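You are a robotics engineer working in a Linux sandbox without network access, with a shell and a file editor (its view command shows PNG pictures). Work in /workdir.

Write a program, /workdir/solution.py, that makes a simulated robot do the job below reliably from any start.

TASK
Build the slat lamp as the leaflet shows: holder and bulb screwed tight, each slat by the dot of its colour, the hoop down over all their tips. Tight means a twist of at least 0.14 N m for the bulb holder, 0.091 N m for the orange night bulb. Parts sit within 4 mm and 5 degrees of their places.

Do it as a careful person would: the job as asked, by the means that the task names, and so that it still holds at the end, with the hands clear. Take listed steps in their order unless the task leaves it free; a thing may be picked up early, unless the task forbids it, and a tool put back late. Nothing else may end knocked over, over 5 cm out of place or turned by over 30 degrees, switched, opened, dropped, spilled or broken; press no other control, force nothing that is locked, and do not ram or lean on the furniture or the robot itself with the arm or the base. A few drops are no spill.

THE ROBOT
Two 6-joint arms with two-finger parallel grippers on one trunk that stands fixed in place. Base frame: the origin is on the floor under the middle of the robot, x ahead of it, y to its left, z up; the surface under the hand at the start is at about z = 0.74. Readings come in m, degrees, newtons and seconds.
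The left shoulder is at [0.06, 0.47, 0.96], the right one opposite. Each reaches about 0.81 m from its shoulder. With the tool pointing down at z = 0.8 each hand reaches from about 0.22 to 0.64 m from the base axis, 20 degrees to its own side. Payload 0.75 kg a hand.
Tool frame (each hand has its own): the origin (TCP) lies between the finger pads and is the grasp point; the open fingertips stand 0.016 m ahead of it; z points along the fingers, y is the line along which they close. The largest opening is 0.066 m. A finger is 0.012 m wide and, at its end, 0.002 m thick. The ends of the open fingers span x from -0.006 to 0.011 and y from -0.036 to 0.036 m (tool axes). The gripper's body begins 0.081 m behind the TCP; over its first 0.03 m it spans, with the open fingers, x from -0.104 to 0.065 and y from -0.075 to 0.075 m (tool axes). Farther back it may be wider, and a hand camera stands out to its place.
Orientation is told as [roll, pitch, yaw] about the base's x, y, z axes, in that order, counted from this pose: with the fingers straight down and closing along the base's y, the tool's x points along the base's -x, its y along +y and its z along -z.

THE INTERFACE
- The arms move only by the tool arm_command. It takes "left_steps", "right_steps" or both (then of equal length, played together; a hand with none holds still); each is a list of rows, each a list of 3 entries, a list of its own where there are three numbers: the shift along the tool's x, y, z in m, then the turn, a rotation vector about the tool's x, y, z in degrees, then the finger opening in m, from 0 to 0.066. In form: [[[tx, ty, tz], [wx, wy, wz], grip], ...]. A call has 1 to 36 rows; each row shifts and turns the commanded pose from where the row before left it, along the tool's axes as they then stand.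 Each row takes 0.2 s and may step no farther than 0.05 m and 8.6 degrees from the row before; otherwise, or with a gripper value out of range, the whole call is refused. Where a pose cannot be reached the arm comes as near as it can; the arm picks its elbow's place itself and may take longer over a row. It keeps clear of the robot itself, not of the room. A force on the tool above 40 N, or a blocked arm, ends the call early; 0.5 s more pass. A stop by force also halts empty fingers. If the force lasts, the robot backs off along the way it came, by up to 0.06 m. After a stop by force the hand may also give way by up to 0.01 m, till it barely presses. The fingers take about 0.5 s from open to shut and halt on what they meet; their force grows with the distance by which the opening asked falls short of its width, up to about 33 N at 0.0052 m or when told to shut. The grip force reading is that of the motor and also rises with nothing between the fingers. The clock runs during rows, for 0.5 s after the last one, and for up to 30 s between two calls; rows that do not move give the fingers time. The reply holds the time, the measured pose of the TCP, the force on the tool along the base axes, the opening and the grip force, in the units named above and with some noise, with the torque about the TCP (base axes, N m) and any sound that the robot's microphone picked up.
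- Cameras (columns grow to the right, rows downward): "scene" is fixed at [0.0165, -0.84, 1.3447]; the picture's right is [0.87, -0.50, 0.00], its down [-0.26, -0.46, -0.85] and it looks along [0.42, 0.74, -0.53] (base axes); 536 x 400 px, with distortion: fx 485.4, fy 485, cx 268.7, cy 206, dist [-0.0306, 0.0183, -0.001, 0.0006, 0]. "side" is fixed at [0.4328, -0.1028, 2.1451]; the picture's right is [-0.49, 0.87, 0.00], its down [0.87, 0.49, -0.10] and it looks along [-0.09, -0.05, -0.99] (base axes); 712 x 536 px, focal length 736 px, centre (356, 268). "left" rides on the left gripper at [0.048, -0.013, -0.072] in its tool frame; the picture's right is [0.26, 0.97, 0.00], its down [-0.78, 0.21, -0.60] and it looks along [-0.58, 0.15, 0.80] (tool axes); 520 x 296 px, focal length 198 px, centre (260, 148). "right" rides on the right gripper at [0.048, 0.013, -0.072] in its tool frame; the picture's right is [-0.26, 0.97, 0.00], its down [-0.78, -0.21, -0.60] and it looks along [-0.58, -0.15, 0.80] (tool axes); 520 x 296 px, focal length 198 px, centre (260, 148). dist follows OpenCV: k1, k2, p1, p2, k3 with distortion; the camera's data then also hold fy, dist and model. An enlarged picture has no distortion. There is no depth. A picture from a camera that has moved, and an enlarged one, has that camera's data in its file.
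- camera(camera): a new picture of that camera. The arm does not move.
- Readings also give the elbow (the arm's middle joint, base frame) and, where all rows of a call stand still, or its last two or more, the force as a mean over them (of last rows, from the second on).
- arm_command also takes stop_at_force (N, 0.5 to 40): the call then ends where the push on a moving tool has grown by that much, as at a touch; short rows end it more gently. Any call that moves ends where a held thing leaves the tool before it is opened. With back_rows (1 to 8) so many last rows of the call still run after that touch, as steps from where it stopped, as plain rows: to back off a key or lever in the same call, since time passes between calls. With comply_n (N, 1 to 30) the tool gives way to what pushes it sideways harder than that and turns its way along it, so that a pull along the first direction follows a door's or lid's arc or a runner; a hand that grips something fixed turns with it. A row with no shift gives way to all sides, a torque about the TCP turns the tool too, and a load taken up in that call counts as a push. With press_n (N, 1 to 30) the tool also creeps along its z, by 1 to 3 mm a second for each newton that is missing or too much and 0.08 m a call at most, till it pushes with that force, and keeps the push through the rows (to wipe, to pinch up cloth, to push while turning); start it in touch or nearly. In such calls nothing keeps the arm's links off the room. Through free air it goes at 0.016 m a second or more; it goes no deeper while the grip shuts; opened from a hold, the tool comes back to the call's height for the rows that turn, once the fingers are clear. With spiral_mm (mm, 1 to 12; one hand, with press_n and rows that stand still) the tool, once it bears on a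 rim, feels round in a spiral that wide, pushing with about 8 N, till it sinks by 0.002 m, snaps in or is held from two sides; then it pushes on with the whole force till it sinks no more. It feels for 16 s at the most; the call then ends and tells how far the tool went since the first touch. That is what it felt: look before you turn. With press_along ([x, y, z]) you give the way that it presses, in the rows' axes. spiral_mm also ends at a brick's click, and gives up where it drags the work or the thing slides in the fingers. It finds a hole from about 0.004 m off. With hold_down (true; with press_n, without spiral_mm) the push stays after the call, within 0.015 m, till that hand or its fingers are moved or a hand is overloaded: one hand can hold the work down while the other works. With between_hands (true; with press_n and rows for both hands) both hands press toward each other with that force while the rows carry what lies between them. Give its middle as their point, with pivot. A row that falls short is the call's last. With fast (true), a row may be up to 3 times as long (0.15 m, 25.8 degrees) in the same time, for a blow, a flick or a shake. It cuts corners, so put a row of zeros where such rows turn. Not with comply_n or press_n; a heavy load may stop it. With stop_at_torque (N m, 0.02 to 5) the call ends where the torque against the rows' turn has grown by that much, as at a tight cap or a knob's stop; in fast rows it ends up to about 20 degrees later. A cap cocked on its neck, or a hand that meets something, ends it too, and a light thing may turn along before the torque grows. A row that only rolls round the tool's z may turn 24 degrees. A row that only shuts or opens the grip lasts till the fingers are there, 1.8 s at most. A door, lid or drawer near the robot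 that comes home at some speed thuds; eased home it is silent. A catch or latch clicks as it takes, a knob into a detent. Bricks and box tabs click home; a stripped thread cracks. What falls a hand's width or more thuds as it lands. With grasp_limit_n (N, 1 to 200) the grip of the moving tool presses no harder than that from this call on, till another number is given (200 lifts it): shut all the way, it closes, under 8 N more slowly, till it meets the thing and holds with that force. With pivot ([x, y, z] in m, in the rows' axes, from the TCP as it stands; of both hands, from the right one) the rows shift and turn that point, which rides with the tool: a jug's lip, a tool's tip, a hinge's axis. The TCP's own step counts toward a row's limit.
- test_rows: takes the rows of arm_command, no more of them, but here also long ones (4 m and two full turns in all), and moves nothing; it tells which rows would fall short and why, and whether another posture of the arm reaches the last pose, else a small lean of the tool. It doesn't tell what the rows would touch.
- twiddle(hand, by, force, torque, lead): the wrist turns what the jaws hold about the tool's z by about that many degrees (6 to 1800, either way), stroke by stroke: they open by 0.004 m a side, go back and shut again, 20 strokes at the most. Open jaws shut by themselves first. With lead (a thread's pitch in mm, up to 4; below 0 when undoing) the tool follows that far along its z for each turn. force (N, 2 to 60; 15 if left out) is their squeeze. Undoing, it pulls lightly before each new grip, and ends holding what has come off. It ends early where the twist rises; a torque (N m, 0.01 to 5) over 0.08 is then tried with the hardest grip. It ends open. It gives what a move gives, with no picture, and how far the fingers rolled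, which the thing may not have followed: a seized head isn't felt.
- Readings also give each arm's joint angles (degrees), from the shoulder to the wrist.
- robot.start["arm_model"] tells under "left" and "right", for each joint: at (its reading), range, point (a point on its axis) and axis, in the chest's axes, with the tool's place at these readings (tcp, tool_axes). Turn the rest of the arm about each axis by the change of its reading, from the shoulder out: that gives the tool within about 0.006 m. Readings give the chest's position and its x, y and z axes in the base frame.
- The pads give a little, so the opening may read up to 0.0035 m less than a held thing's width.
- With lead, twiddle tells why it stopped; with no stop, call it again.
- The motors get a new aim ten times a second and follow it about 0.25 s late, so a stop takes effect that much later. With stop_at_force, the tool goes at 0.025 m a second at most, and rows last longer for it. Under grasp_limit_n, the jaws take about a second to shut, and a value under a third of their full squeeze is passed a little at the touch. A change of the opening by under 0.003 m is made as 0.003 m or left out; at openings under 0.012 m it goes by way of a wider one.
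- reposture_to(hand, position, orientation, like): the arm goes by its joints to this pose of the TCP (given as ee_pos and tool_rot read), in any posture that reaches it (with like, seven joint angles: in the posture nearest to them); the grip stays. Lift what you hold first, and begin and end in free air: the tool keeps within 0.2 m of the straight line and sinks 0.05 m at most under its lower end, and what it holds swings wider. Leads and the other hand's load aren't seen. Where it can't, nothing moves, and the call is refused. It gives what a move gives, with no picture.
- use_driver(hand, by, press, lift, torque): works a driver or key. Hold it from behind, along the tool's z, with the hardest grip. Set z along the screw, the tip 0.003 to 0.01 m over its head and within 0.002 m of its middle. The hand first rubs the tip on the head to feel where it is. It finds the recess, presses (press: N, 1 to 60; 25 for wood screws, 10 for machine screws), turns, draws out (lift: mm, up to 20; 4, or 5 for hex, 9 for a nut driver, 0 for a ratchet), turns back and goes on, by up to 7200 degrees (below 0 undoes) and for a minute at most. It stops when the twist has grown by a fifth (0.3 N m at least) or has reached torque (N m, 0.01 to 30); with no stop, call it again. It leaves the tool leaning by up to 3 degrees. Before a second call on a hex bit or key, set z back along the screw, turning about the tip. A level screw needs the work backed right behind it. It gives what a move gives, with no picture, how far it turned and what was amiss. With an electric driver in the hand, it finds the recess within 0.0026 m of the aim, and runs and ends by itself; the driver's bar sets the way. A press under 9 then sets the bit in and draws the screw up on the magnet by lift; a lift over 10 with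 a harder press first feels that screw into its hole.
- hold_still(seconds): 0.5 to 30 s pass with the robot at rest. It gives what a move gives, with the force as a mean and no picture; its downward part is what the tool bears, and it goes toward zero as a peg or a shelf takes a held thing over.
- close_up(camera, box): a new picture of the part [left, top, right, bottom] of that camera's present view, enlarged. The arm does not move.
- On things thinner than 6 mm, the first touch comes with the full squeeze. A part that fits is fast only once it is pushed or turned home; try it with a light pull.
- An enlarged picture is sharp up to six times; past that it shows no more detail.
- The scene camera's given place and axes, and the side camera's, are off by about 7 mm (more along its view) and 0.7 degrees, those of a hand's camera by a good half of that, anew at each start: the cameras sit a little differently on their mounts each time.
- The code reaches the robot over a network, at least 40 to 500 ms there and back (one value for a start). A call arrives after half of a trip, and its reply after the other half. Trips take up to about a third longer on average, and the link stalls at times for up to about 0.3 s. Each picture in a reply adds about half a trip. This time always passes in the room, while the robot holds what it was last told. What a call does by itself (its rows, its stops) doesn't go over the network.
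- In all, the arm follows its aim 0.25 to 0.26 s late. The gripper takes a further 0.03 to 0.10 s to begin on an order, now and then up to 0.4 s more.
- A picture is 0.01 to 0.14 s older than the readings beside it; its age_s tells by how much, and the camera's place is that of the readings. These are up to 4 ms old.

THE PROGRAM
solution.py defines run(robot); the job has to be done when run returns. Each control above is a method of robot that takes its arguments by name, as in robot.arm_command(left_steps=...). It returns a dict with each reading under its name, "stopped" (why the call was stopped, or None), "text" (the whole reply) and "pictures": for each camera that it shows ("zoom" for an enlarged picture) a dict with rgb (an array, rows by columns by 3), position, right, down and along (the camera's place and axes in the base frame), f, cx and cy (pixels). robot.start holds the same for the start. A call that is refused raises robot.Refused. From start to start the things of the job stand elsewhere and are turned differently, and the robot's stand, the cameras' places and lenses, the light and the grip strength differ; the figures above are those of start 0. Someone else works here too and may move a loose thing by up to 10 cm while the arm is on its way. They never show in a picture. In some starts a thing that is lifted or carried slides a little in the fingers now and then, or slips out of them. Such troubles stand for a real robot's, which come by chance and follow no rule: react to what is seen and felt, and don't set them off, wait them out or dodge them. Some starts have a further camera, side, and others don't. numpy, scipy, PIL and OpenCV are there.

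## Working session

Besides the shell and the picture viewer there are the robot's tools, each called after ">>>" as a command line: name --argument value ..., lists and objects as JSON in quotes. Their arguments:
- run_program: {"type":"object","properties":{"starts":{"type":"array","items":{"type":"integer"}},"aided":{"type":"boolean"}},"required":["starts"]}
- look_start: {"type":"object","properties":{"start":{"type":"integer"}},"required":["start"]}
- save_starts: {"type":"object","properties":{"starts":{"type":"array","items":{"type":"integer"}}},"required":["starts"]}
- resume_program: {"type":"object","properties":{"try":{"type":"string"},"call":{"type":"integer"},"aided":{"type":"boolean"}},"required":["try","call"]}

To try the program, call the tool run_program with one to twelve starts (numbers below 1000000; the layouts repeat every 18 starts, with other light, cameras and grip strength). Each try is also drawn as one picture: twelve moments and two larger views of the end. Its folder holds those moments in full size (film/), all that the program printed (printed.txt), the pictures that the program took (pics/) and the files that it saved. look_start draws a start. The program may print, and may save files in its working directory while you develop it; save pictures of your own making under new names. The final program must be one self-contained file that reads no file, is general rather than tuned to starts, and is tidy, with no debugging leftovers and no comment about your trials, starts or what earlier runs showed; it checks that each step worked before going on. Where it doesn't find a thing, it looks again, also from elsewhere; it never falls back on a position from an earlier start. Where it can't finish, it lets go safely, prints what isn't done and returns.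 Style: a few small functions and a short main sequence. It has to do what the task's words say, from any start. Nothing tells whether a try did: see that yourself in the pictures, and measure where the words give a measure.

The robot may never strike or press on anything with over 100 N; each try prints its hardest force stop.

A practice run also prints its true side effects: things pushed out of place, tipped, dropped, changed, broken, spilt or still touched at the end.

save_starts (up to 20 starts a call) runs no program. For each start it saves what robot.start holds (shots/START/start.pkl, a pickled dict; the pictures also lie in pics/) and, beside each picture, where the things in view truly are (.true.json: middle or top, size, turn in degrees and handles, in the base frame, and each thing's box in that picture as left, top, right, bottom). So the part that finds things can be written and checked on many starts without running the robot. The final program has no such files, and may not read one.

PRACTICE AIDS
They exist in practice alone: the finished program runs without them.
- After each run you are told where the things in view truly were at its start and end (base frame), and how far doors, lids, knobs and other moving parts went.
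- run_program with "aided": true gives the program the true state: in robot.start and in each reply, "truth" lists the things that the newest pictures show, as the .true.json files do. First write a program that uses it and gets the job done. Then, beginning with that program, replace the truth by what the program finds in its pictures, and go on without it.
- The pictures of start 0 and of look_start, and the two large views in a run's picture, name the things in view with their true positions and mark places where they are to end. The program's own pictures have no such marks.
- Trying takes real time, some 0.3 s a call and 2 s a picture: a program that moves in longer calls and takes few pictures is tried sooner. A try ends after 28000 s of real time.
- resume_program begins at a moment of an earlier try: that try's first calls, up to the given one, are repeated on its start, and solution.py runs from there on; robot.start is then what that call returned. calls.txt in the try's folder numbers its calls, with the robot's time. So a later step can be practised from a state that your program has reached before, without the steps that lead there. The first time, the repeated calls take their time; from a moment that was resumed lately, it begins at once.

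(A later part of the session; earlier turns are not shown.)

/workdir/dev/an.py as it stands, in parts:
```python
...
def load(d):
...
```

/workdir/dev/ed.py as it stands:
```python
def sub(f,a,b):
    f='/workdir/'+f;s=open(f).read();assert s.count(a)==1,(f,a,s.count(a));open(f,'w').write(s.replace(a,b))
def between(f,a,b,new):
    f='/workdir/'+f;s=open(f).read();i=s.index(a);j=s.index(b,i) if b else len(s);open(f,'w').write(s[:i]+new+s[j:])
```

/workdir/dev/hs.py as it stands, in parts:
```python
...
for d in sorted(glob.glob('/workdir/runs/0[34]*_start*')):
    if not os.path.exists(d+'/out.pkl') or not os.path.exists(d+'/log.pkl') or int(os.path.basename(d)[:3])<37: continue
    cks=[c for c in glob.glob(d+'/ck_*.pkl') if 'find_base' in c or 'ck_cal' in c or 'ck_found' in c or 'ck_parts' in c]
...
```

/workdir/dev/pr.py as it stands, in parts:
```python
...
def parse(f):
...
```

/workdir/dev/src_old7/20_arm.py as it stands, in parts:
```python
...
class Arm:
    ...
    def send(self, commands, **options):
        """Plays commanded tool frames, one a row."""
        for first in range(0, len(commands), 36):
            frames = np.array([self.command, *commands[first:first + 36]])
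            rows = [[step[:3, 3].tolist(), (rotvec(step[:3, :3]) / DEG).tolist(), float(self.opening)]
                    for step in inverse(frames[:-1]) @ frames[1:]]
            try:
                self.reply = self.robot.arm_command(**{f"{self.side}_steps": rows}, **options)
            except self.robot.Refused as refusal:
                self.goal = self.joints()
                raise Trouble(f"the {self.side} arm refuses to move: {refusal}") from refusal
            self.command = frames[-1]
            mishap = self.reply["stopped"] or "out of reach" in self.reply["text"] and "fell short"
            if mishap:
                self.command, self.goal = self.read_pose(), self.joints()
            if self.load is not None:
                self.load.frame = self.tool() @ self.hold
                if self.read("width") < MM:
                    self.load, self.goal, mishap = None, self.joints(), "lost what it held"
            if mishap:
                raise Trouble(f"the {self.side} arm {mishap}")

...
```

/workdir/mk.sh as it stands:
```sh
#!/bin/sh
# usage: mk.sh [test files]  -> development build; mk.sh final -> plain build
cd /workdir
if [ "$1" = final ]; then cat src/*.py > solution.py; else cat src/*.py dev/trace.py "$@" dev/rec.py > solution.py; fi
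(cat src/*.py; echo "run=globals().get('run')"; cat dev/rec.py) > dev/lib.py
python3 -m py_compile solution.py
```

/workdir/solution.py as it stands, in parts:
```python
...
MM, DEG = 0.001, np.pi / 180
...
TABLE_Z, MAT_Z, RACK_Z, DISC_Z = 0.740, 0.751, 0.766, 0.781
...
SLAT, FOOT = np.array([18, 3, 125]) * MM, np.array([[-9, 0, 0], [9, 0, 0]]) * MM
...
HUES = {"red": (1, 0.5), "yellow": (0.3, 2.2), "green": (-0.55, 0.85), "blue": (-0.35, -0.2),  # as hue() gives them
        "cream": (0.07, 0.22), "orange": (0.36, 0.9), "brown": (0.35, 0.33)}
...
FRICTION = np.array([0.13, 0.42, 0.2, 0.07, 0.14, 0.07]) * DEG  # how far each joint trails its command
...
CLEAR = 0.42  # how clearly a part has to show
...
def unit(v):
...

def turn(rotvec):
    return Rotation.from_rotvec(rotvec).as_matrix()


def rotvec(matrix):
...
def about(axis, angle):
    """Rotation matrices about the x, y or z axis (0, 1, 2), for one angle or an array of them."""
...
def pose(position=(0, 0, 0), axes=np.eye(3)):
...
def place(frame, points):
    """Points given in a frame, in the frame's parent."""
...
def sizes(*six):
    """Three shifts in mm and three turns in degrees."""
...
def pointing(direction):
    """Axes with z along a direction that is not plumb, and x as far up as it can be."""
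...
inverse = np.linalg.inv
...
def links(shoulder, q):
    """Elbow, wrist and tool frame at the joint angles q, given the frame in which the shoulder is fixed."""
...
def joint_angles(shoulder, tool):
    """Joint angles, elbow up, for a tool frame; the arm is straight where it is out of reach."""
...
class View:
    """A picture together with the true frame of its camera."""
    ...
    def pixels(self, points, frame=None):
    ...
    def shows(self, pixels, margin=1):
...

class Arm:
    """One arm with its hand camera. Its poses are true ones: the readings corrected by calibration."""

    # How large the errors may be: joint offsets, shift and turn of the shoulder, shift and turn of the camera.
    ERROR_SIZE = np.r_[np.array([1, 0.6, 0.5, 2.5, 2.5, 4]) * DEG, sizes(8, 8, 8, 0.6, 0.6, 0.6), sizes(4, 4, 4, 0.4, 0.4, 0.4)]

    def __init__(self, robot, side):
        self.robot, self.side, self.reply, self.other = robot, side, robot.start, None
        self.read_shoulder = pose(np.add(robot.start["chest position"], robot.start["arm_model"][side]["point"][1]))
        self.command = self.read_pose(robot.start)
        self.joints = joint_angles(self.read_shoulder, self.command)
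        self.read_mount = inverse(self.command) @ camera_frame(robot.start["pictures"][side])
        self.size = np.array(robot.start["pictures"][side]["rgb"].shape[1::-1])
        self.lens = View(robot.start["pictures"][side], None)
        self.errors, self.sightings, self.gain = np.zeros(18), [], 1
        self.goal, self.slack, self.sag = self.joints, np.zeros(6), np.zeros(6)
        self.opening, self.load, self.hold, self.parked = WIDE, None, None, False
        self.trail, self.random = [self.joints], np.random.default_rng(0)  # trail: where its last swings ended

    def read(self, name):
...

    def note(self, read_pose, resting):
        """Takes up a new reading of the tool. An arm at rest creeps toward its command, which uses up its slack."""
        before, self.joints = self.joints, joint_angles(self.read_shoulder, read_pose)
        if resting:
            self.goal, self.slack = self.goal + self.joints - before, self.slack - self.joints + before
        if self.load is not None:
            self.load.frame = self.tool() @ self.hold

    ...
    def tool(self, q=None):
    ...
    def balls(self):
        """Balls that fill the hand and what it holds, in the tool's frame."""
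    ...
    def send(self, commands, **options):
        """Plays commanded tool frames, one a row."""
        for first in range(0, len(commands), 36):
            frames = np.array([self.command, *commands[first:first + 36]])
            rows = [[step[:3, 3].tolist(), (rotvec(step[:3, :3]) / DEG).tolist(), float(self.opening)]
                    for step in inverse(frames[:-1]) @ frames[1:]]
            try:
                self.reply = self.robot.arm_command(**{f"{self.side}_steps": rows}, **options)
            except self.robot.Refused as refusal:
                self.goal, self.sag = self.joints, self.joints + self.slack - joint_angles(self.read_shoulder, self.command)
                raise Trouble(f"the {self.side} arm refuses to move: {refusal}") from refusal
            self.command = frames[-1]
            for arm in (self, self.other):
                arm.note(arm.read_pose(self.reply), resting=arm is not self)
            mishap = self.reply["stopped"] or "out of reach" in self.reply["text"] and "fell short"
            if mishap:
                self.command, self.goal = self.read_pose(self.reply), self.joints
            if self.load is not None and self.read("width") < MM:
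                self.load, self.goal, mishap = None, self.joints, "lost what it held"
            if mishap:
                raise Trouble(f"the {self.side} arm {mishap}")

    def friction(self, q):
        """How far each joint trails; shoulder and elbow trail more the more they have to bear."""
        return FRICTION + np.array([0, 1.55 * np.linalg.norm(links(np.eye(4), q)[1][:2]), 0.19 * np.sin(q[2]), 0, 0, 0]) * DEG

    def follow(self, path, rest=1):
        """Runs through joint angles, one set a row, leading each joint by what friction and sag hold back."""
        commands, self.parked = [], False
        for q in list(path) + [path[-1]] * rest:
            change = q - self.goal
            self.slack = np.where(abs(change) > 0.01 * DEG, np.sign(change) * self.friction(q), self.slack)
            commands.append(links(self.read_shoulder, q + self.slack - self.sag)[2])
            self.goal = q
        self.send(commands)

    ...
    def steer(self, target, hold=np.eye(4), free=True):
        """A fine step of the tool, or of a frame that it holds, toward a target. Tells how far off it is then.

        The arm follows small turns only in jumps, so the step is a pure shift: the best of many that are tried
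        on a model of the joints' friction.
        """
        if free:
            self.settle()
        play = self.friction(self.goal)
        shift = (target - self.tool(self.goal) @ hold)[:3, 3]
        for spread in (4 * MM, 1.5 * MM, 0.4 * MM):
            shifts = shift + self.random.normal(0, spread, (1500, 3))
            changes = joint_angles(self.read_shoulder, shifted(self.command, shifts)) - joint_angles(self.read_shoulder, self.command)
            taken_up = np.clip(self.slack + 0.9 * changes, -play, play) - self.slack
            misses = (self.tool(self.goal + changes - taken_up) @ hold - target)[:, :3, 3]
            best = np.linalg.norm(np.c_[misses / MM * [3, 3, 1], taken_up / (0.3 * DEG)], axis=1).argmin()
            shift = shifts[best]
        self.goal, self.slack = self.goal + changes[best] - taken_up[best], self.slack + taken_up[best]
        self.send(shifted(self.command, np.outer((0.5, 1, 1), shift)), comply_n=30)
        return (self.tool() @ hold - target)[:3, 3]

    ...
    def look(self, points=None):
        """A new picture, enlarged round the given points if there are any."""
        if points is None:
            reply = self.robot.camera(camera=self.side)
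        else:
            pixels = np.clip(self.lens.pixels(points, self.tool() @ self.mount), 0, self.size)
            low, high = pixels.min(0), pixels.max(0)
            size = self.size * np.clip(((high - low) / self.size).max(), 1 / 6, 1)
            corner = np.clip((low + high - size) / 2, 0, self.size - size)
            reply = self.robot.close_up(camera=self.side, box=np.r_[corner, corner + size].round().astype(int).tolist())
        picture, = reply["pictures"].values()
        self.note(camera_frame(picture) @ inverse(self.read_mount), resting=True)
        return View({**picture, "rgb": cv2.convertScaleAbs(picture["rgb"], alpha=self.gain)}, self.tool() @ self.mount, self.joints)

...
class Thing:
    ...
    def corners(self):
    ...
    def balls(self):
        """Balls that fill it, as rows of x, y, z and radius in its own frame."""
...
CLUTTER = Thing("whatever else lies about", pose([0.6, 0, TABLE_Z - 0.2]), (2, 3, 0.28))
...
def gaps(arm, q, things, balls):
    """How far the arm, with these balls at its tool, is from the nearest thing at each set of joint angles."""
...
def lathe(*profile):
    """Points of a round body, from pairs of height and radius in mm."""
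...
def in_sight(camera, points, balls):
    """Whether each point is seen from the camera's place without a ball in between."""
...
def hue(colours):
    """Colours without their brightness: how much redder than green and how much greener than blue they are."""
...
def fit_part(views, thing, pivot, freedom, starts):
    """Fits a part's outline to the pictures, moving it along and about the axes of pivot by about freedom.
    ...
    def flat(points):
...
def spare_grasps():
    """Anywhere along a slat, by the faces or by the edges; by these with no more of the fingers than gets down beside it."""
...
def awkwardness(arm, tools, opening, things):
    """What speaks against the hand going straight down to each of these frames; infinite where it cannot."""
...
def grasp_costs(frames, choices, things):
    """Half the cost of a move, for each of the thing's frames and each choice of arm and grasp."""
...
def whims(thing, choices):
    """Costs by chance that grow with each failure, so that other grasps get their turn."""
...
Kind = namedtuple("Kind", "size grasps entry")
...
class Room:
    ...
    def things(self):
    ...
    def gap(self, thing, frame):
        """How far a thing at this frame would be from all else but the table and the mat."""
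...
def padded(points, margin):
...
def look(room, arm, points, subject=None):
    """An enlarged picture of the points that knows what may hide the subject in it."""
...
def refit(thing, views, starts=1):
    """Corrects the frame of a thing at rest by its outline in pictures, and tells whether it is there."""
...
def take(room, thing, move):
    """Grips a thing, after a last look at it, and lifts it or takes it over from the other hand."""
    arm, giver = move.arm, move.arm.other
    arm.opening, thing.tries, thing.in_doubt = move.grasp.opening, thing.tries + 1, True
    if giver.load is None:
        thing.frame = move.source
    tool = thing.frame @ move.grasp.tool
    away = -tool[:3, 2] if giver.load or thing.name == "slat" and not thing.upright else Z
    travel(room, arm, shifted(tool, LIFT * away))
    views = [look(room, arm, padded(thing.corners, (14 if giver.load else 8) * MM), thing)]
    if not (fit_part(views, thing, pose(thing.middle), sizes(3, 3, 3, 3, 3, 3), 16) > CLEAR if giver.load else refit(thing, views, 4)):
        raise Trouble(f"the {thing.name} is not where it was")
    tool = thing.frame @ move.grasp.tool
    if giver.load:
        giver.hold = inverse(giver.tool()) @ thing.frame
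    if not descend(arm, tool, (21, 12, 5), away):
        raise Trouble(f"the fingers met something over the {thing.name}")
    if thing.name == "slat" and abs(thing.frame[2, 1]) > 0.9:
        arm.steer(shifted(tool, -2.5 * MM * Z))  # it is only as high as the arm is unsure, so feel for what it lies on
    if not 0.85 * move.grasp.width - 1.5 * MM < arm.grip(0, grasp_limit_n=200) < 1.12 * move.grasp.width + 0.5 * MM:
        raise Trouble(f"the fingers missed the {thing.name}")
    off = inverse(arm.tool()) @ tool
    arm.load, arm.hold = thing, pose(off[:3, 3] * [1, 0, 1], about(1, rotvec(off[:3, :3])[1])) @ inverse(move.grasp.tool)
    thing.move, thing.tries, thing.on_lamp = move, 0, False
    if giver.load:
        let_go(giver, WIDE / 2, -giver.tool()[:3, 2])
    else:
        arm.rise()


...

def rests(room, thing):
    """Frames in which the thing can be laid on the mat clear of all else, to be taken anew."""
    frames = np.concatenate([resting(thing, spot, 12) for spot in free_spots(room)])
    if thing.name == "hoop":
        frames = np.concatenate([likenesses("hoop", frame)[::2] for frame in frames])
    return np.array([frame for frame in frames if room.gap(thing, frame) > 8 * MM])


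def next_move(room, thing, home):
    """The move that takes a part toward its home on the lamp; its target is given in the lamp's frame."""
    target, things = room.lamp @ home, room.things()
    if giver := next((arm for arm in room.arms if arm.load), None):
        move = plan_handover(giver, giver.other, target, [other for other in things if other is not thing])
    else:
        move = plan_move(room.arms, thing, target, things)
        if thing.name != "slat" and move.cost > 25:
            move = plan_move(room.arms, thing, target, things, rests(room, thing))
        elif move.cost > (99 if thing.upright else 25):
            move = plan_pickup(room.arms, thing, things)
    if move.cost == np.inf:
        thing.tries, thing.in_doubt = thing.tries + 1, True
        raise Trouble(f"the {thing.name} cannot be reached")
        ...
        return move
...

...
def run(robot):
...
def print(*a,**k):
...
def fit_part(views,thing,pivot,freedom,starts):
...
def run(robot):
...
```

```bash
cd /workdir && cp -r src /tmp/src_pre && awk 'length>120{print FILENAME":"FNR": "$0}' src/*.py | sed 's#src/##'
```

```text
10_head.py:179:         return self.shows(self.pixels(points), margin) & (points[:, 2] > self.floor) & in_sight(self.frame[:3, 3], points, self.hiding)
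20_arm.py:7:     ERROR_SIZE = np.r_[np.array([1, 0.6, 0.5, 2.5, 2.5, 4]) * DEG, sizes(8, 8, 8, 0.6, 0.6, 0.6), sizes(4, 4, 4, 0.4, 0.4, 0.4)]
20_arm.py:79:                 self.goal, self.sag = self.joints, self.joints + self.slack - joint_angles(self.read_shoulder, self.command)
20_arm.py:94:         return FRICTION + np.array([0, 1.55 * np.linalg.norm(links(np.eye(4), q)[1][:2]), 0.19 * np.sin(q[2]), 0, 0, 0]) * DEG
20_arm.py:145:             changes = joint_angles(self.read_shoulder, shifted(self.command, shifts)) - joint_angles(self.read_shoulder, self.command)
20_arm.py:171:         return View({**picture, "rgb": cv2.convertScaleAbs(picture["rgb"], alpha=self.gain)}, self.tool() @ self.mount, self.joints)
25_room.py:53:         half_width, outer, radius = (np.interp(z, (-55, -15, 16), along) for along in ((28, 16, 6), (27, 14, 2), (10, 6, 1)))
25_room.py:54:         balls += [(2 + x * (half_width - radius), side * (opening / MM / 2 + outer - radius), z, radius) for x in (-1, 0, 1)]
25_room.py:86:     """Corners of a way to the joint angles end that keeps clear of the things; if it is badly needed, a narrow one will do."""
30_lamp.py:41:     peak = [k + (a - c) / (2 * (a - 2 * b + c)) for k, (a, b, c) in ((i, match[j, i - 1:i + 2]), (j, match[j - 1:j + 2, i]))]
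40_sight.py:15:     return np.array([(x * r, y, z + up * r) for x, z, up in rim for r, y in ((9, 0.7), (9, -0.7), (8.3, 1.5), (8.3, -1.5))]) * MM
40_sight.py:21:           "bulb": [lathe((18, 7), (21, 9.5), (29, 12.7), (49, 12.8), (55.5, 11), (59, 7), (60, 3)), lathe((0, 3), (4, 6), (18, 6.5))],
40_sight.py:138:             table = np.concatenate([outline_misfit(view, thing.name, moved @ on_pivot, moved, freedom, reach) for view in views])
40_sight.py:156:     return np.dstack([(across ** 2 - down ** 2).sum(-1), 2 * (across * down).sum(-1)]) / (change + 1e-6) / (change + 0.02)
40_sight.py:174:             cv2.fillConvexPoly(mask, cv2.convexHull((16 * flat(place(frame, shape))).astype(np.int32)), (1, 1, 1), shift=4)
40_sight.py:177:         match = cv2.matchTemplate(field, np.dstack([edges / np.linalg.norm(edges, axis=2).sum(), painted]).astype(np.float32), cv2.TM_CCORR)
50_moves.py:26:     """Anywhere along a slat, by the faces or by the edges; by these with no more of the fingers than gets down beside it."""
50_moves.py:28:     for height, lean, side, flip in itertools.product((12, 38, 62, 86, 110), range(42, 181, 12), (-1, 1), range(0, 360, 90)):
50_moves.py:75:         cost[possible] = np.where(gap > -1, 20 / (abs(gap) + 2) + 20 * (gap < 0), np.inf) + strain + 0.2 * abs(q[0, :, 3:]) @ [1, 0, 1]
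50_moves.py:84:         costs[:, alike] = awkwardness(arm, frames[:, None] @ np.array([choices[k][1].tool for k in alike]), opening, things)
50_moves.py:115:     costs = grasp_costs(slat.frame[None], choices, [other for other in things if other is not slat])[0] + whims(slat, choices)
50_moves.py:121:     """The move that takes a slat from the other hand in the air: on to the target if it can, else with the tip left free."""
50_moves.py:122:     frames = pose([0.32, 0, 1.02], Rotation.random(3000, random_state=giver.load.tries).as_matrix()) @ pose(-Z * SLAT / 2)
50_moves.py:133:     moves += [Move(40 + grasp.cost, taker, None, grasp, None) for grasp in spare_grasps() if grasp.width < 5 * MM and grasp.tool[2, 3] < 0.07]
50_moves.py:152:          "bulb": Kind(np.array([25.5, 25.5, 60]) * MM, round_grasps((38, 45), 25.5 * MM) + round_grasps((11,), 13 * MM, 3), 13.4 * MM),
60_look.py:26:         things = [thing for thing in self.things() if thing is not subject and thing.size.max() < 0.3 and thing.name != "plate"]
60_look.py:33:                    if thing.name in ("table", "mat", "rack", "disc") and thing.distances(np.r_[point[:2], thing.middle[2]]) < 0)
60_look.py:122:     view.hiding = balls[(depth > 0) & view.shows(view.pixels(balls[:, :3]), -(view.focal * balls[:, 3] / depth)[:, None])]
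65_find.py:21:     """Looks at the base's dots in postures as unlike as can be, from afar at first, and fits the arm's errors to them."""
65_find.py:24:         room.parts = [Thing("slats", room.lamp @ pose([-0.012, y, 0]), (0.28, 0.03 + margin, 0.08 + margin)) for y in (-0.155, 0.155)]
65_find.py:26:         q = q[(gaps(arm, q, room.things() + [CLUTTER], arm.balls()) > margin - MM) & (abs(q[:, 3:]) < np.array([70, 115, 155]) * DEG).all(1)]
65_find.py:44:     scores = np.array([np.median(hue(colours), axis=0) for colours in samples]) @ unit(np.array([HUES[name] for name in names])).T
65_find.py:103:                 found.append((fit_part([view], suspect, pose(suspect.middle), sizes(4, 4, 1, 1, 1, 12), 6), suspect.frame))
65_find.py:110:     masks = [cv2.dilate(np.uint8(colour_match(np.float32(view.smooth), thing.colour) > 0.3), np.ones((5, 5))) for view in views]
65_find.py:115:     misses = [~hit & np.concatenate([view.sees(some) for some in np.array_split(points, 100)]) for view, hit in zip(views, hits)]
65_find.py:132:             middle = pose(points.mean(0) + (end - np.sign(end) * (SLAT[2] / 2 + 2 * MM)) * along, pointing(way) @ about(2, roll))
65_find.py:144:         inner, outer = (np.median(view.colours(view.pixels(place(frame, lathe((height, r))))[None])) for r in (radius, 12))
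65_find.py:150:     """Above zero if the picture puts the slat's round end, where the middle outruns the edges, at its frame's far end."""
65_find.py:153:         lines = place(slat.frame, np.array([[(x, 0, height + z) for z in np.arange(-9, 9, 0.3)] for x in (-7.5, 0, 7.5)]) * MM)
65_find.py:188:         sides = [look_from(room, room.arms, spots, thing, lambda ways: -8 * ways @ unit(side + Z + slant), margin) for side in (Y, -X, -Y)]
65_find.py:199:     """Searches the table for a loose thing, outward from where it was thought to be and each time from another slant."""
70_handle.py:21:     if not (fit_part(views, thing, pose(thing.middle), sizes(3, 3, 3, 3, 3, 3), 16) > CLEAR if giver.load else refit(thing, views, 4)):
70_handle.py:33:     arm.load, arm.hold = thing, pose(off[:3, 3] * [1, 0, 1], about(1, rotvec(off[:3, :3])[1])) @ inverse(move.grasp.tool)
70_handle.py:42:     """Finds how the thing sits in the fingers: with this hand's camera, or if watched from two sides with the other's."""
70_handle.py:56:         views.append(look(room, arm, padded(thing.corners[::2] if thing.name == "slat" else thing.corners, 16 * MM), thing))
70_handle.py:72:     seen = np.array([sees(arm, tool, place(frame, FOOT), hiding).all() if arm.load.name == "slat" else arm.load.name == "holder"
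70_handle.py:118:     thing.frame, thing.tries, thing.in_doubt = room.lamp @ move.target, 0, move.entry > 0 and thing.name in ("slat", "hoop")
70_handle.py:133:     return place(room.board, np.array([(x, y, MAT_Z - DISC_Z) for x in (-0.11, -0.03, 0.05) for y in (-0.31, -0.245, 0.245, 0.31)]))
70_handle.py:141:     frame = frames[np.argmin([min(cost, 99) + 0.2 / max(room.gap(thing, frame), MM) for cost, frame in zip(costs, frames)])]
80_build.py:119:     for name, colour, x, y in (("holder", "cream", -0.04, -0.31), ("bulb", "orange", 0.04, -0.31), ("hoop", "brown", 0, 0.3)):
```

```bash
cd /workdir/dev && cat > e2.py <<'E'
from ed import *
H,A,R,L,S,M,K,F,D,B=('src/'+n+'.py' for n in '10_head 20_arm 25_room 30_lamp 40_sight 50_moves 60_look 65_find 70_handle 80_build'.split())
sub(H,'''        return self.shows(self.pixels(points), margin) & (points[:, 2] > self.floor) & in_sight(self.frame[:3, 3], points, self.hiding)''',
'''        open_to_view = (points[:, 2] > self.floor) & in_sight(self.frame[:3, 3], points, self.hiding)
        return self.shows(self.pixels(points), margin) & open_to_view''')
sub(A,'''* DEG, sizes(8, 8, 8, 0.6, 0.6, 0.6), sizes(4''','''* DEG,
                       sizes(8, 8, 8, 0.6, 0.6, 0.6), sizes(4''')
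sub(A,'''                self.goal, self.sag = self.joints, self.joints + self.slack - joint_angles(self.read_shoulder, self.command)''',
'''                self.goal = self.joints
                self.sag = self.joints + self.slack - joint_angles(self.read_shoulder, self.command)''')
sub(A,'''        return FRICTION + np.array([0, 1.55 * np.linalg.norm(links(np.eye(4), q)[1][:2]), 0.19 * np.sin(q[2]), 0, 0, 0]) * DEG''',
'''        lever = np.linalg.norm(links(np.eye(4), q)[1][:2])
        return FRICTION + np.array([0, 1.55 * lever, 0.19 * np.sin(q[2]), 0, 0, 0]) * DEG''')
sub(A,'''        play = self.friction(self.goal)
''','''        play, commanded = self.friction(self.goal), joint_angles(self.read_shoulder, self.command)
''')
sub(A,''', shifts)) - joint_angles(self.read_shoulder, self.command)''',''', shifts)) - commanded''')
sub(A,'''        return View({**picture, "rgb": cv2.convertScaleAbs(picture["rgb"], alpha=self.gain)}, self.tool() @ self.mount, self.joints)''',
'''        brightened = {**picture, "rgb": cv2.convertScaleAbs(picture["rgb"], alpha=self.gain)}
        return View(brightened, self.tool() @ self.mount, self.joints)''')
sub(R,'''        half_width, outer, radius = (np.interp(z, (-55, -15, 16), along) for along in ((28, 16, 6), (27, 14, 2), (10, 6, 1)))
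        balls += [(2 + x * (half_width - radius), side * (opening / MM / 2 + outer - radius), z, radius) for x in (-1, 0, 1)]''',
'''        half_width, outer, radius = (np.interp(z, (-55, -15, 16), along)
                                     for along in ((28, 16, 6), (27, 14, 2), (10, 6, 1)))
        y = side * (opening / MM / 2 + outer - radius)
        balls += [(2 + x * (half_width - radius), y, z, radius) for x in (-1, 0, 1)]''')
sub(R,'''"""Corners of a way to the joint angles end that keeps clear of the things; if it is badly needed, a narrow one will do."""''',
'''"""Corners of a way to the joint angles end, clear of the things; if it is badly needed, a narrow one will do."""''')
sub(L,'''    peak = [k + (a - c) / (2 * (a - 2 * b + c)) for k,''','''    peak = [k + (a - c) / (2 * (a - 2 * b + c))
            for k,''')
sub(S,'''    return np.array([(x * r, y, z + up * r) for x, z, up in rim for r, y in ((9, 0.7), (9, -0.7), (8.3, 1.5), (8.3, -1.5))]) * MM''',
'''    section = (9, 0.7), (9, -0.7), (8.3, 1.5), (8.3, -1.5)
    return np.array([(x * r, y, z + up * r) for x, z, up in rim for r, y in section]) * MM''')
sub(S,'''(60, 3)), lathe(''','''(60, 3)),
                   lathe(''')
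sub(S,'''moved, freedom, reach) for view in views])''','''moved, freedom, reach)
                                    for view in views])''')
sub(S,'''    return np.dstack([(across ** 2 - down ** 2).sum(-1), 2 * (across * down).sum(-1)]) / (change + 1e-6) / (change + 0.02)''',
'''    doubled = np.dstack([(across ** 2 - down ** 2).sum(-1), 2 * (across * down).sum(-1)])
    return doubled / (change + 1e-6) / (change + 0.02)''')
sub(S,'''            cv2.fillConvexPoly(mask, cv2.convexHull((16 * flat(place(frame, shape))).astype(np.int32)), (1, 1, 1), shift=4)''',
'''            hull = cv2.convexHull((16 * flat(place(frame, shape))).astype(np.int32))
            cv2.fillConvexPoly(mask, hull, (1, 1, 1), shift=4)''')
sub(S,'''        match = cv2.matchTemplate(field, np.dstack([edges / np.linalg.norm(edges, axis=2).sum(), painted]).astype(np.float32), cv2.TM_CCORR)''',
'''        pattern = np.dstack([edges / np.linalg.norm(edges, axis=2).sum(), painted]).astype(np.float32)
        match = cv2.matchTemplate(field, pattern, cv2.TM_CCORR)''')
sub(M,'''    """Anywhere along a slat, by the faces or by the edges; by these with no more of the fingers than gets down beside it."""
    grasps = []
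    for height, lean, side, flip in itertools.product((12, 38, 62, 86, 110), range(42, 181, 12), (-1, 1), range(0, 360, 90)):''',
'''    """Anywhere along a slat, by the faces or, with no more of the fingers than gets down beside it, by the edges."""
    grasps, heights = [], (12, 38, 62, 86, 110)
    for height, lean, side, flip in itertools.product(heights, range(42, 181, 12), (-1, 1), range(0, 360, 90)):''')
sub(M,'''        cost[possible] = np.where(gap > -1, 20 / (abs(gap) + 2) + 20 * (gap < 0), np.inf) + strain + 0.2 * abs(q[0, :, 3:]) @ [1, 0, 1]''',
'''        tightness = np.where(gap > -1, 20 / (abs(gap) + 2) + 20 * (gap < 0), np.inf)
        cost[possible] = tightness + strain + 0.2 * abs(q[0, :, 3:]) @ [1, 0, 1]''')
sub(M,'''        costs[:, alike] = awkwardness(arm, frames[:, None] @ np.array([choices[k][1].tool for k in alike]), opening, things)''',
'''        tools = frames[:, None] @ np.array([choices[k][1].tool for k in alike])
        costs[:, alike] = awkwardness(arm, tools, opening, things)''')
sub(M,'''    costs = grasp_costs(slat.frame[None], choices, [other for other in things if other is not slat])[0] + whims(slat, choices)''',
'''    others = [other for other in things if other is not slat]
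    costs = grasp_costs(slat.frame[None], choices, others)[0] + whims(slat, choices)''')
sub(M,'''    """The move that takes a slat from the other hand in the air: on to the target if it can, else with the tip left free."""
    frames = pose([0.32, 0, 1.02], Rotation.random(3000, random_state=giver.load.tries).as_matrix()) @ pose(-Z * SLAT / 2)''',
'''    """The move that takes a slat from the other hand: on to the target if it can, else with the tip left free."""
    attitudes = Rotation.random(3000, random_state=giver.load.tries).as_matrix()
    frames = pose([0.32, 0, 1.02], attitudes) @ pose(-Z * SLAT / 2)''')
sub(M,'''for grasp in spare_grasps() if grasp.width''','''for grasp in spare_grasps()
              if grasp.width''')
sub(M,'''"bulb": Kind(np.array([25.5, 25.5, 60]) * MM, round''','''"bulb": Kind(np.array([25.5, 25.5, 60]) * MM,
                      round''')
sub(K,'''for thing in self.things() if thing is not subject and''','''for thing in self.things()
                  if thing is not subject and''')
sub(K,'''"rack", "disc") and thing''','''"rack", "disc")
                   and thing''')
sub(K,'''    view.hiding = balls[(depth > 0) & view.shows(view.pixels(balls[:, :3]), -(view.focal * balls[:, 3] / depth)[:, None])]''',
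'''    radii = view.focal * balls[:, 3] / depth
    view.hiding = balls[(depth > 0) & view.shows(view.pixels(balls[:, :3]), -radii[:, None])]''')
sub(F,'''"""Looks at the base's dots in postures as unlike as can be, from afar at first, and fits the arm's errors to them."""''',
'''"""Fits the arm's errors to the base's dots, seen in postures as unlike as can be and from afar at first."""''')
sub(F,'''0.08 + margin)) for y in''','''0.08 + margin))
                      for y in''')
sub(F,'''        q = q[(gaps(arm, q, room.things() + [CLUTTER], arm.balls()) > margin - MM) & (abs(q[:, 3:]) < np.array([70, 115, 155]) * DEG).all(1)]''',
'''        easy_wrist = (abs(q[:, 3:]) < np.array([70, 115, 155]) * DEG).all(1)
        q = q[easy_wrist & (gaps(arm, q, room.things() + [CLUTTER], arm.balls()) > margin - MM)]''')
sub(F,'''    scores = np.array([np.median(hue(colours), axis=0) for colours in samples]) @ unit(np.array([HUES[name] for name in names])).T''',
'''    seen = np.array([np.median(hue(colours), axis=0) for colours in samples])
    scores = seen @ unit(np.array([HUES[name] for name in names])).T''')
sub(F,'''                found.append((fit_part([view], suspect, pose(suspect.middle), sizes(4, 4, 1, 1, 1, 12), 6), suspect.frame))''',
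'''                score = fit_part([view], suspect, pose(suspect.middle), sizes(4, 4, 1, 1, 1, 12), 6)
                found.append((score, suspect.frame))''')
sub(F,'''np.ones((5, 5))) for view in views]''','''np.ones((5, 5)))
             for view in views]''')
sub(F,'''np.array_split(points, 100)]) for view''','''np.array_split(points, 100)])
              for view''')
sub(F,'''            middle = pose(points.mean(0) + (end - np.sign(end) * (SLAT[2] / 2 + 2 * MM)) * along, pointing(way) @ about(2, roll))''',
'''            centre = points.mean(0) + (end - np.sign(end) * (SLAT[2] / 2 + 2 * MM)) * along
            middle = pose(centre, pointing(way) @ about(2, roll))''')
sub(F,'''[None])) for r in (radius, 12))''','''[None]))
                        for r in (radius, 12))''')
sub(F,'''"""Above zero if the picture puts the slat's round end, where the middle outruns the edges, at its frame's far end."""''',
'''"""Above zero if the slat's round end, where the middle outruns the edges, shows at its frame's far end."""''')
sub(F,'''        lines = place(slat.frame, np.array([[(x, 0, height + z) for z in np.arange(-9, 9, 0.3)] for x in (-7.5, 0, 7.5)]) * MM)''',
'''        lines = np.array([[(x, 0, height + z) for z in np.arange(-9, 9, 0.3)] for x in (-7.5, 0, 7.5)])
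        lines = place(slat.frame, lines * MM)''')
sub(F,'''slant), margin) for side in''','''slant), margin)
                 for side in''')
sub(F,'''"""Searches the table for a loose thing, outward from where it was thought to be and each time from another slant."""''',
'''"""Searches the table for a loose thing, outward from where it was thought to be, each time from another slant."""''')
sub(D,'''    if not (fit_part(views, thing, pose(thing.middle), sizes(3, 3, 3, 3, 3, 3), 16) > CLEAR if giver.load else refit(thing, views, 4)):
''','''    if giver.load:
        there = fit_part(views, thing, pose(thing.middle), sizes(3, 3, 3, 3, 3, 3), 16) > CLEAR
    else:
        there = refit(thing, views, 4)
    if not there:
''')
sub(D,'''    arm.load, arm.hold = thing, pose(off[:3, 3] * [1, 0, 1], about(1, rotvec(off[:3, :3])[1])) @ inverse(move.grasp.tool)''',
'''    off = pose(off[:3, 3] * [1, 0, 1], about(1, rotvec(off[:3, :3])[1]))  # the pads centre it between them
    arm.load, arm.hold = thing, off @ inverse(move.grasp.tool)''')
sub(D,'''"""Finds how the thing sits in the fingers: with this hand's camera, or if watched from two sides with the other's."""''',
'''"""Finds how the thing sits in the fingers: with this hand's camera or, if watched, with the other hand's."""''')
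sub(D,'''        views.append(look(room, arm, padded(thing.corners[::2] if thing.name == "slat" else thing.corners, 16 * MM), thing))''',
'''        points = thing.corners[::2] if thing.name == "slat" else thing.corners
        views.append(look(room, arm, padded(points, 16 * MM), thing))''')
sub(D,'''.all() if arm.load.name == "slat" else arm.load.name == "holder"
                     for tool''','''.all() if arm.load.name == "slat"
                     else arm.load.name == "holder" for tool''')
sub(D,'''    thing.frame, thing.tries, thing.in_doubt = room.lamp @ move.target, 0, move.entry > 0 and thing.name in ("slat", "hoop")''',
'''    thing.frame, thing.tries = room.lamp @ move.target, 0
    thing.in_doubt = move.entry > 0 and thing.name in ("slat", "hoop")''')
sub(D,'''    return place(room.board, np.array([(x, y, MAT_Z - DISC_Z) for x in (-0.11, -0.03, 0.05) for y in (-0.31, -0.245, 0.245, 0.31)]))''',
'''    spots = itertools.product((-0.11, -0.03, 0.05), (-0.31, -0.245, 0.245, 0.31), [MAT_Z - DISC_Z])
    return place(room.board, np.array(list(spots)))''')
sub(D,'''    frame = frames[np.argmin([min(cost, 99) + 0.2 / max(room.gap(thing, frame), MM) for cost, frame in zip(costs, frames)])]''',
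'''    frame = frames[np.argmin(np.minimum(costs, 99) + [0.2 / max(room.gap(thing, frame), MM) for frame in frames])]''')
sub(B,'''    for name, colour, x, y in (("holder", "cream", -0.04, -0.31), ("bulb", "orange", 0.04, -0.31), ("hoop", "brown", 0, 0.3)):
''','''    loose = ("holder", "cream", -0.04, -0.31), ("bulb", "orange", 0.04, -0.31), ("hoop", "brown", 0, 0.3)
    for name, colour, x, y in loose:
''')
sub(B,'''    return np.array([frame for frame in frames if room.gap(thing, frame) > 8 * MM])''','''    return frames[[room.gap(thing, frame) > 8 * MM for frame in frames]]''')
import glob
fs=sorted(glob.glob('/workdir/src/*.py'))
for f in fs:
    s=open(f).read().strip('\n')
    open(f,'w').write(s+('\n' if f==fs[-1] else '\n\n\n'))
E
python3 e2.py; cd ..; awk 'length>120{print FILENAME":"FNR": "$0}' src/*.py; ./mk.sh final; wc -l solution.py
cat > dev/unused.py <<'E'
import ast,re,collections,builtins,symtable
s=open('/workdir/solution.py').read();t=ast.parse(s)
names=collections.Counter(n.id for n in ast.walk(t) if isinstance(n,ast.Name) and isinstance(n.ctx,ast.Load))
attrs=collections.Counter(n.attr for n in ast.walk(t) if isinstance(n,ast.Attribute) and isinstance(n.ctx,ast.Load))
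top=set()
for n in t.body:
    if isinstance(n,(ast.FunctionDef,ast.ClassDef)): top.add(n.name)
    elif isinstance(n,ast.Assign): top|={m.id for x in n.targets for m in ast.walk(x) if isinstance(m,ast.Name)}
    elif isinstance(n,(ast.Import,ast.ImportFrom)): top|={a.asname or a.name for a in n.names}
print('unused top',[n for n in top if not names[n]])
print('unused attr',{n.attr for n in ast.walk(t) if isinstance(n,ast.Attribute) and isinstance(n.ctx,ast.Store) and not attrs[n.attr]},[m.name for c in t.body if isinstance(c,ast.ClassDef) for m in c.body if isinstance(m,ast.FunctionDef) and not attrs[m.name] and m.name[0]!='_'])
for f in ast.walk(t):
    if isinstance(f,ast.FunctionDef):
        ld={n.id for n in ast.walk(f) if isinstance(n,ast.Name) and isinstance(n.ctx,ast.Load)}
        st={n.id for n in ast.walk(f) if isinstance(n,ast.Name) and isinstance(n.ctx,ast.Store)}|{a.arg for a in f.args.args}
        if st-ld-{'_'}: print('unused in',f.name,st-ld-{'_'})
        if st&top: print('shadow in',f.name,st&top)
def walk(tb):
    for sy in tb.get_symbols():
        if sy.is_global() and sy.is_referenced() and sy.get_name() not in top and not hasattr(builtins,sy.get_name()): print('undefined',tb.get_name(),sy.get_name())
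    for c in tb.get_children(): walk(c)
walk(symtable.symtable(s,'s','exec'))
print('longest',sorted(((f.end_lineno-f.lineno+1,f.name) for f in ast.walk(t) if isinstance(f,ast.FunctionDef)),reverse=True)[:8])
print('blank runs',len(re.findall(r'\n{4,}',s)))
E
python3 dev/unused.py
```

```text
1681 solution.py
unused top ['run']
unused attr set() []
shadow in turn {'rotvec'}
shadow in plan_move {'rests'}
shadow in note {'resting'}
unused in friction {'self'}
longest [(33, 'take'), (31, 'find_route'), (24, 'screw'), (24, 'scan'), (24, 'measure_load'), (23, 'plan_handover'), (23, 'fit_part'), (22, 'send')]
blank runs 0
```

```bash
cd /workdir/dev && cat > e3.py <<'E'
from ed import *
H,A,R,L,S,M,K,F,D,B=('src/'+n+'.py' for n in '10_head 20_arm 25_room 30_lamp 40_sight 50_moves 60_look 65_find 70_handle 80_build'.split())
sub(H,'''def turn(rotvec):
    return Rotation.from_rotvec(rotvec).as_matrix()''','''def turn(vector):
    return Rotation.from_rotvec(vector).as_matrix()''')
sub(B,'def rests(room, thing):','def resting_places(room, thing):')
sub(B,'things, rests(room, thing))','things, resting_places(room, thing))')
sub(A,'def note(self, read_pose, resting):','def note(self, read_pose, at_rest):')
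sub(A,'        if resting:\n','        if at_rest:\n')
sub(A,'resting=arm is not self','at_rest=arm is not self');sub(A,'resting=True','at_rest=True')
between(A,'    def friction(self, q):','    def follow(','')
sub(A,'np.sign(change) * self.friction(q)','np.sign(change) * friction(q)');sub(A,'self.friction(self.goal)','friction(self.goal)')
sub(A,'''class Arm:
''','''def friction(q):
    """How far each joint trails its command; shoulder and elbow trail more the more they have to bear."""
    lever = np.linalg.norm(links(np.eye(4), q)[1][:2])
    return FRICTION + np.array([0, 1.55 * lever, 0.19 * np.sin(q[2]), 0, 0, 0]) * DEG


class Arm:
''')
E
python3 e3.py; cd ..; ./mk.sh final; python3 dev/unused.py; nproc
cat > dev/replay.py <<'E'
import sys,pickle,cv2,numpy as np,importlib.util,time
sp=importlib.util.spec_from_file_location('sol','/workdir/solution.py');sol=importlib.util.module_from_spec(sp);sp.loader.exec_module(sol)
start,log=pickle.load(open(sys.argv[1]+'/log.pkl','rb'))
def flat(o):
    if isinstance(o,(list,tuple)): return [x for v in o for x in flat(v)]
    return [o]
class R:
    class Refused(Exception): pass
    def __init__(s): s.start=start;s.i=0;s.worst=0
    def __getattr__(s,n):
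        def g(**k):
            n0,k0,d=log[s.i];s.i+=1
            assert n==n0 and k.keys()==k0.keys(),(s.i,n,n0,k.keys(),k0.keys())
            for key in k:
                if key in('camera','grasp_limit_n'): continue
                a,b=flat(k[key]),flat(k0[key]);assert len(a)==len(b),(s.i,key,len(a),len(b))
                s.worst=max(s.worst,np.abs(np.subtract(a,b)).max())
            if isinstance(d,str): raise s.Refused(d)
            d=dict(d)
            if d.get('pictures'): d['pictures']={c:{**p,'rgb':cv2.imdecode(p['rgb'],1)} for c,p in d['pictures'].items()}
            return d
        return g
r=R();t=time.time()
try: sol.run(r)
finally: print(sys.argv[1],'calls',r.i,'of',len(log),'worst diff',r.worst,round(time.time()-t),'s')
E
for s in 303 310 305; do OMP_NUM_THREADS=1 OPENBLAS_NUM_THREADS=1 python3 dev/replay.py runs/044_start$s > /tmp/rp$s.txt 2>&1 & done; wait; tail -n 4 /tmp/rp3*.txt | cut -c1-200
```

```text
unused top ['run']
unused attr set() []
longest [(33, 'take'), (31, 'find_route'), (24, 'screw'), (24, 'scan'), (24, 'measure_load'), (23, 'plan_handover'), (23, 'fit_part'), (22, 'send')]
blank runs 0
2
==> /tmp/rp303.txt <==
Mishap: there is no free way for the left arm.
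Mishap: the slat did not go all the way down.
The lamp is built.
runs/044_start303 calls 905 of 905 worst diff 0 348 s

==> /tmp/rp305.txt <==
Mishap: the right arm lost what it held.
The lamp is built.
runs/044_start305 calls 767 of 767 worst diff 0 114 s

==> /tmp/rp310.txt <==
Mishap: the slat did not go all the way down.
Mishap: the hoop is not where it was.
The lamp is built.
runs/044_start310 calls 873 of 873 worst diff 0 292 s
```

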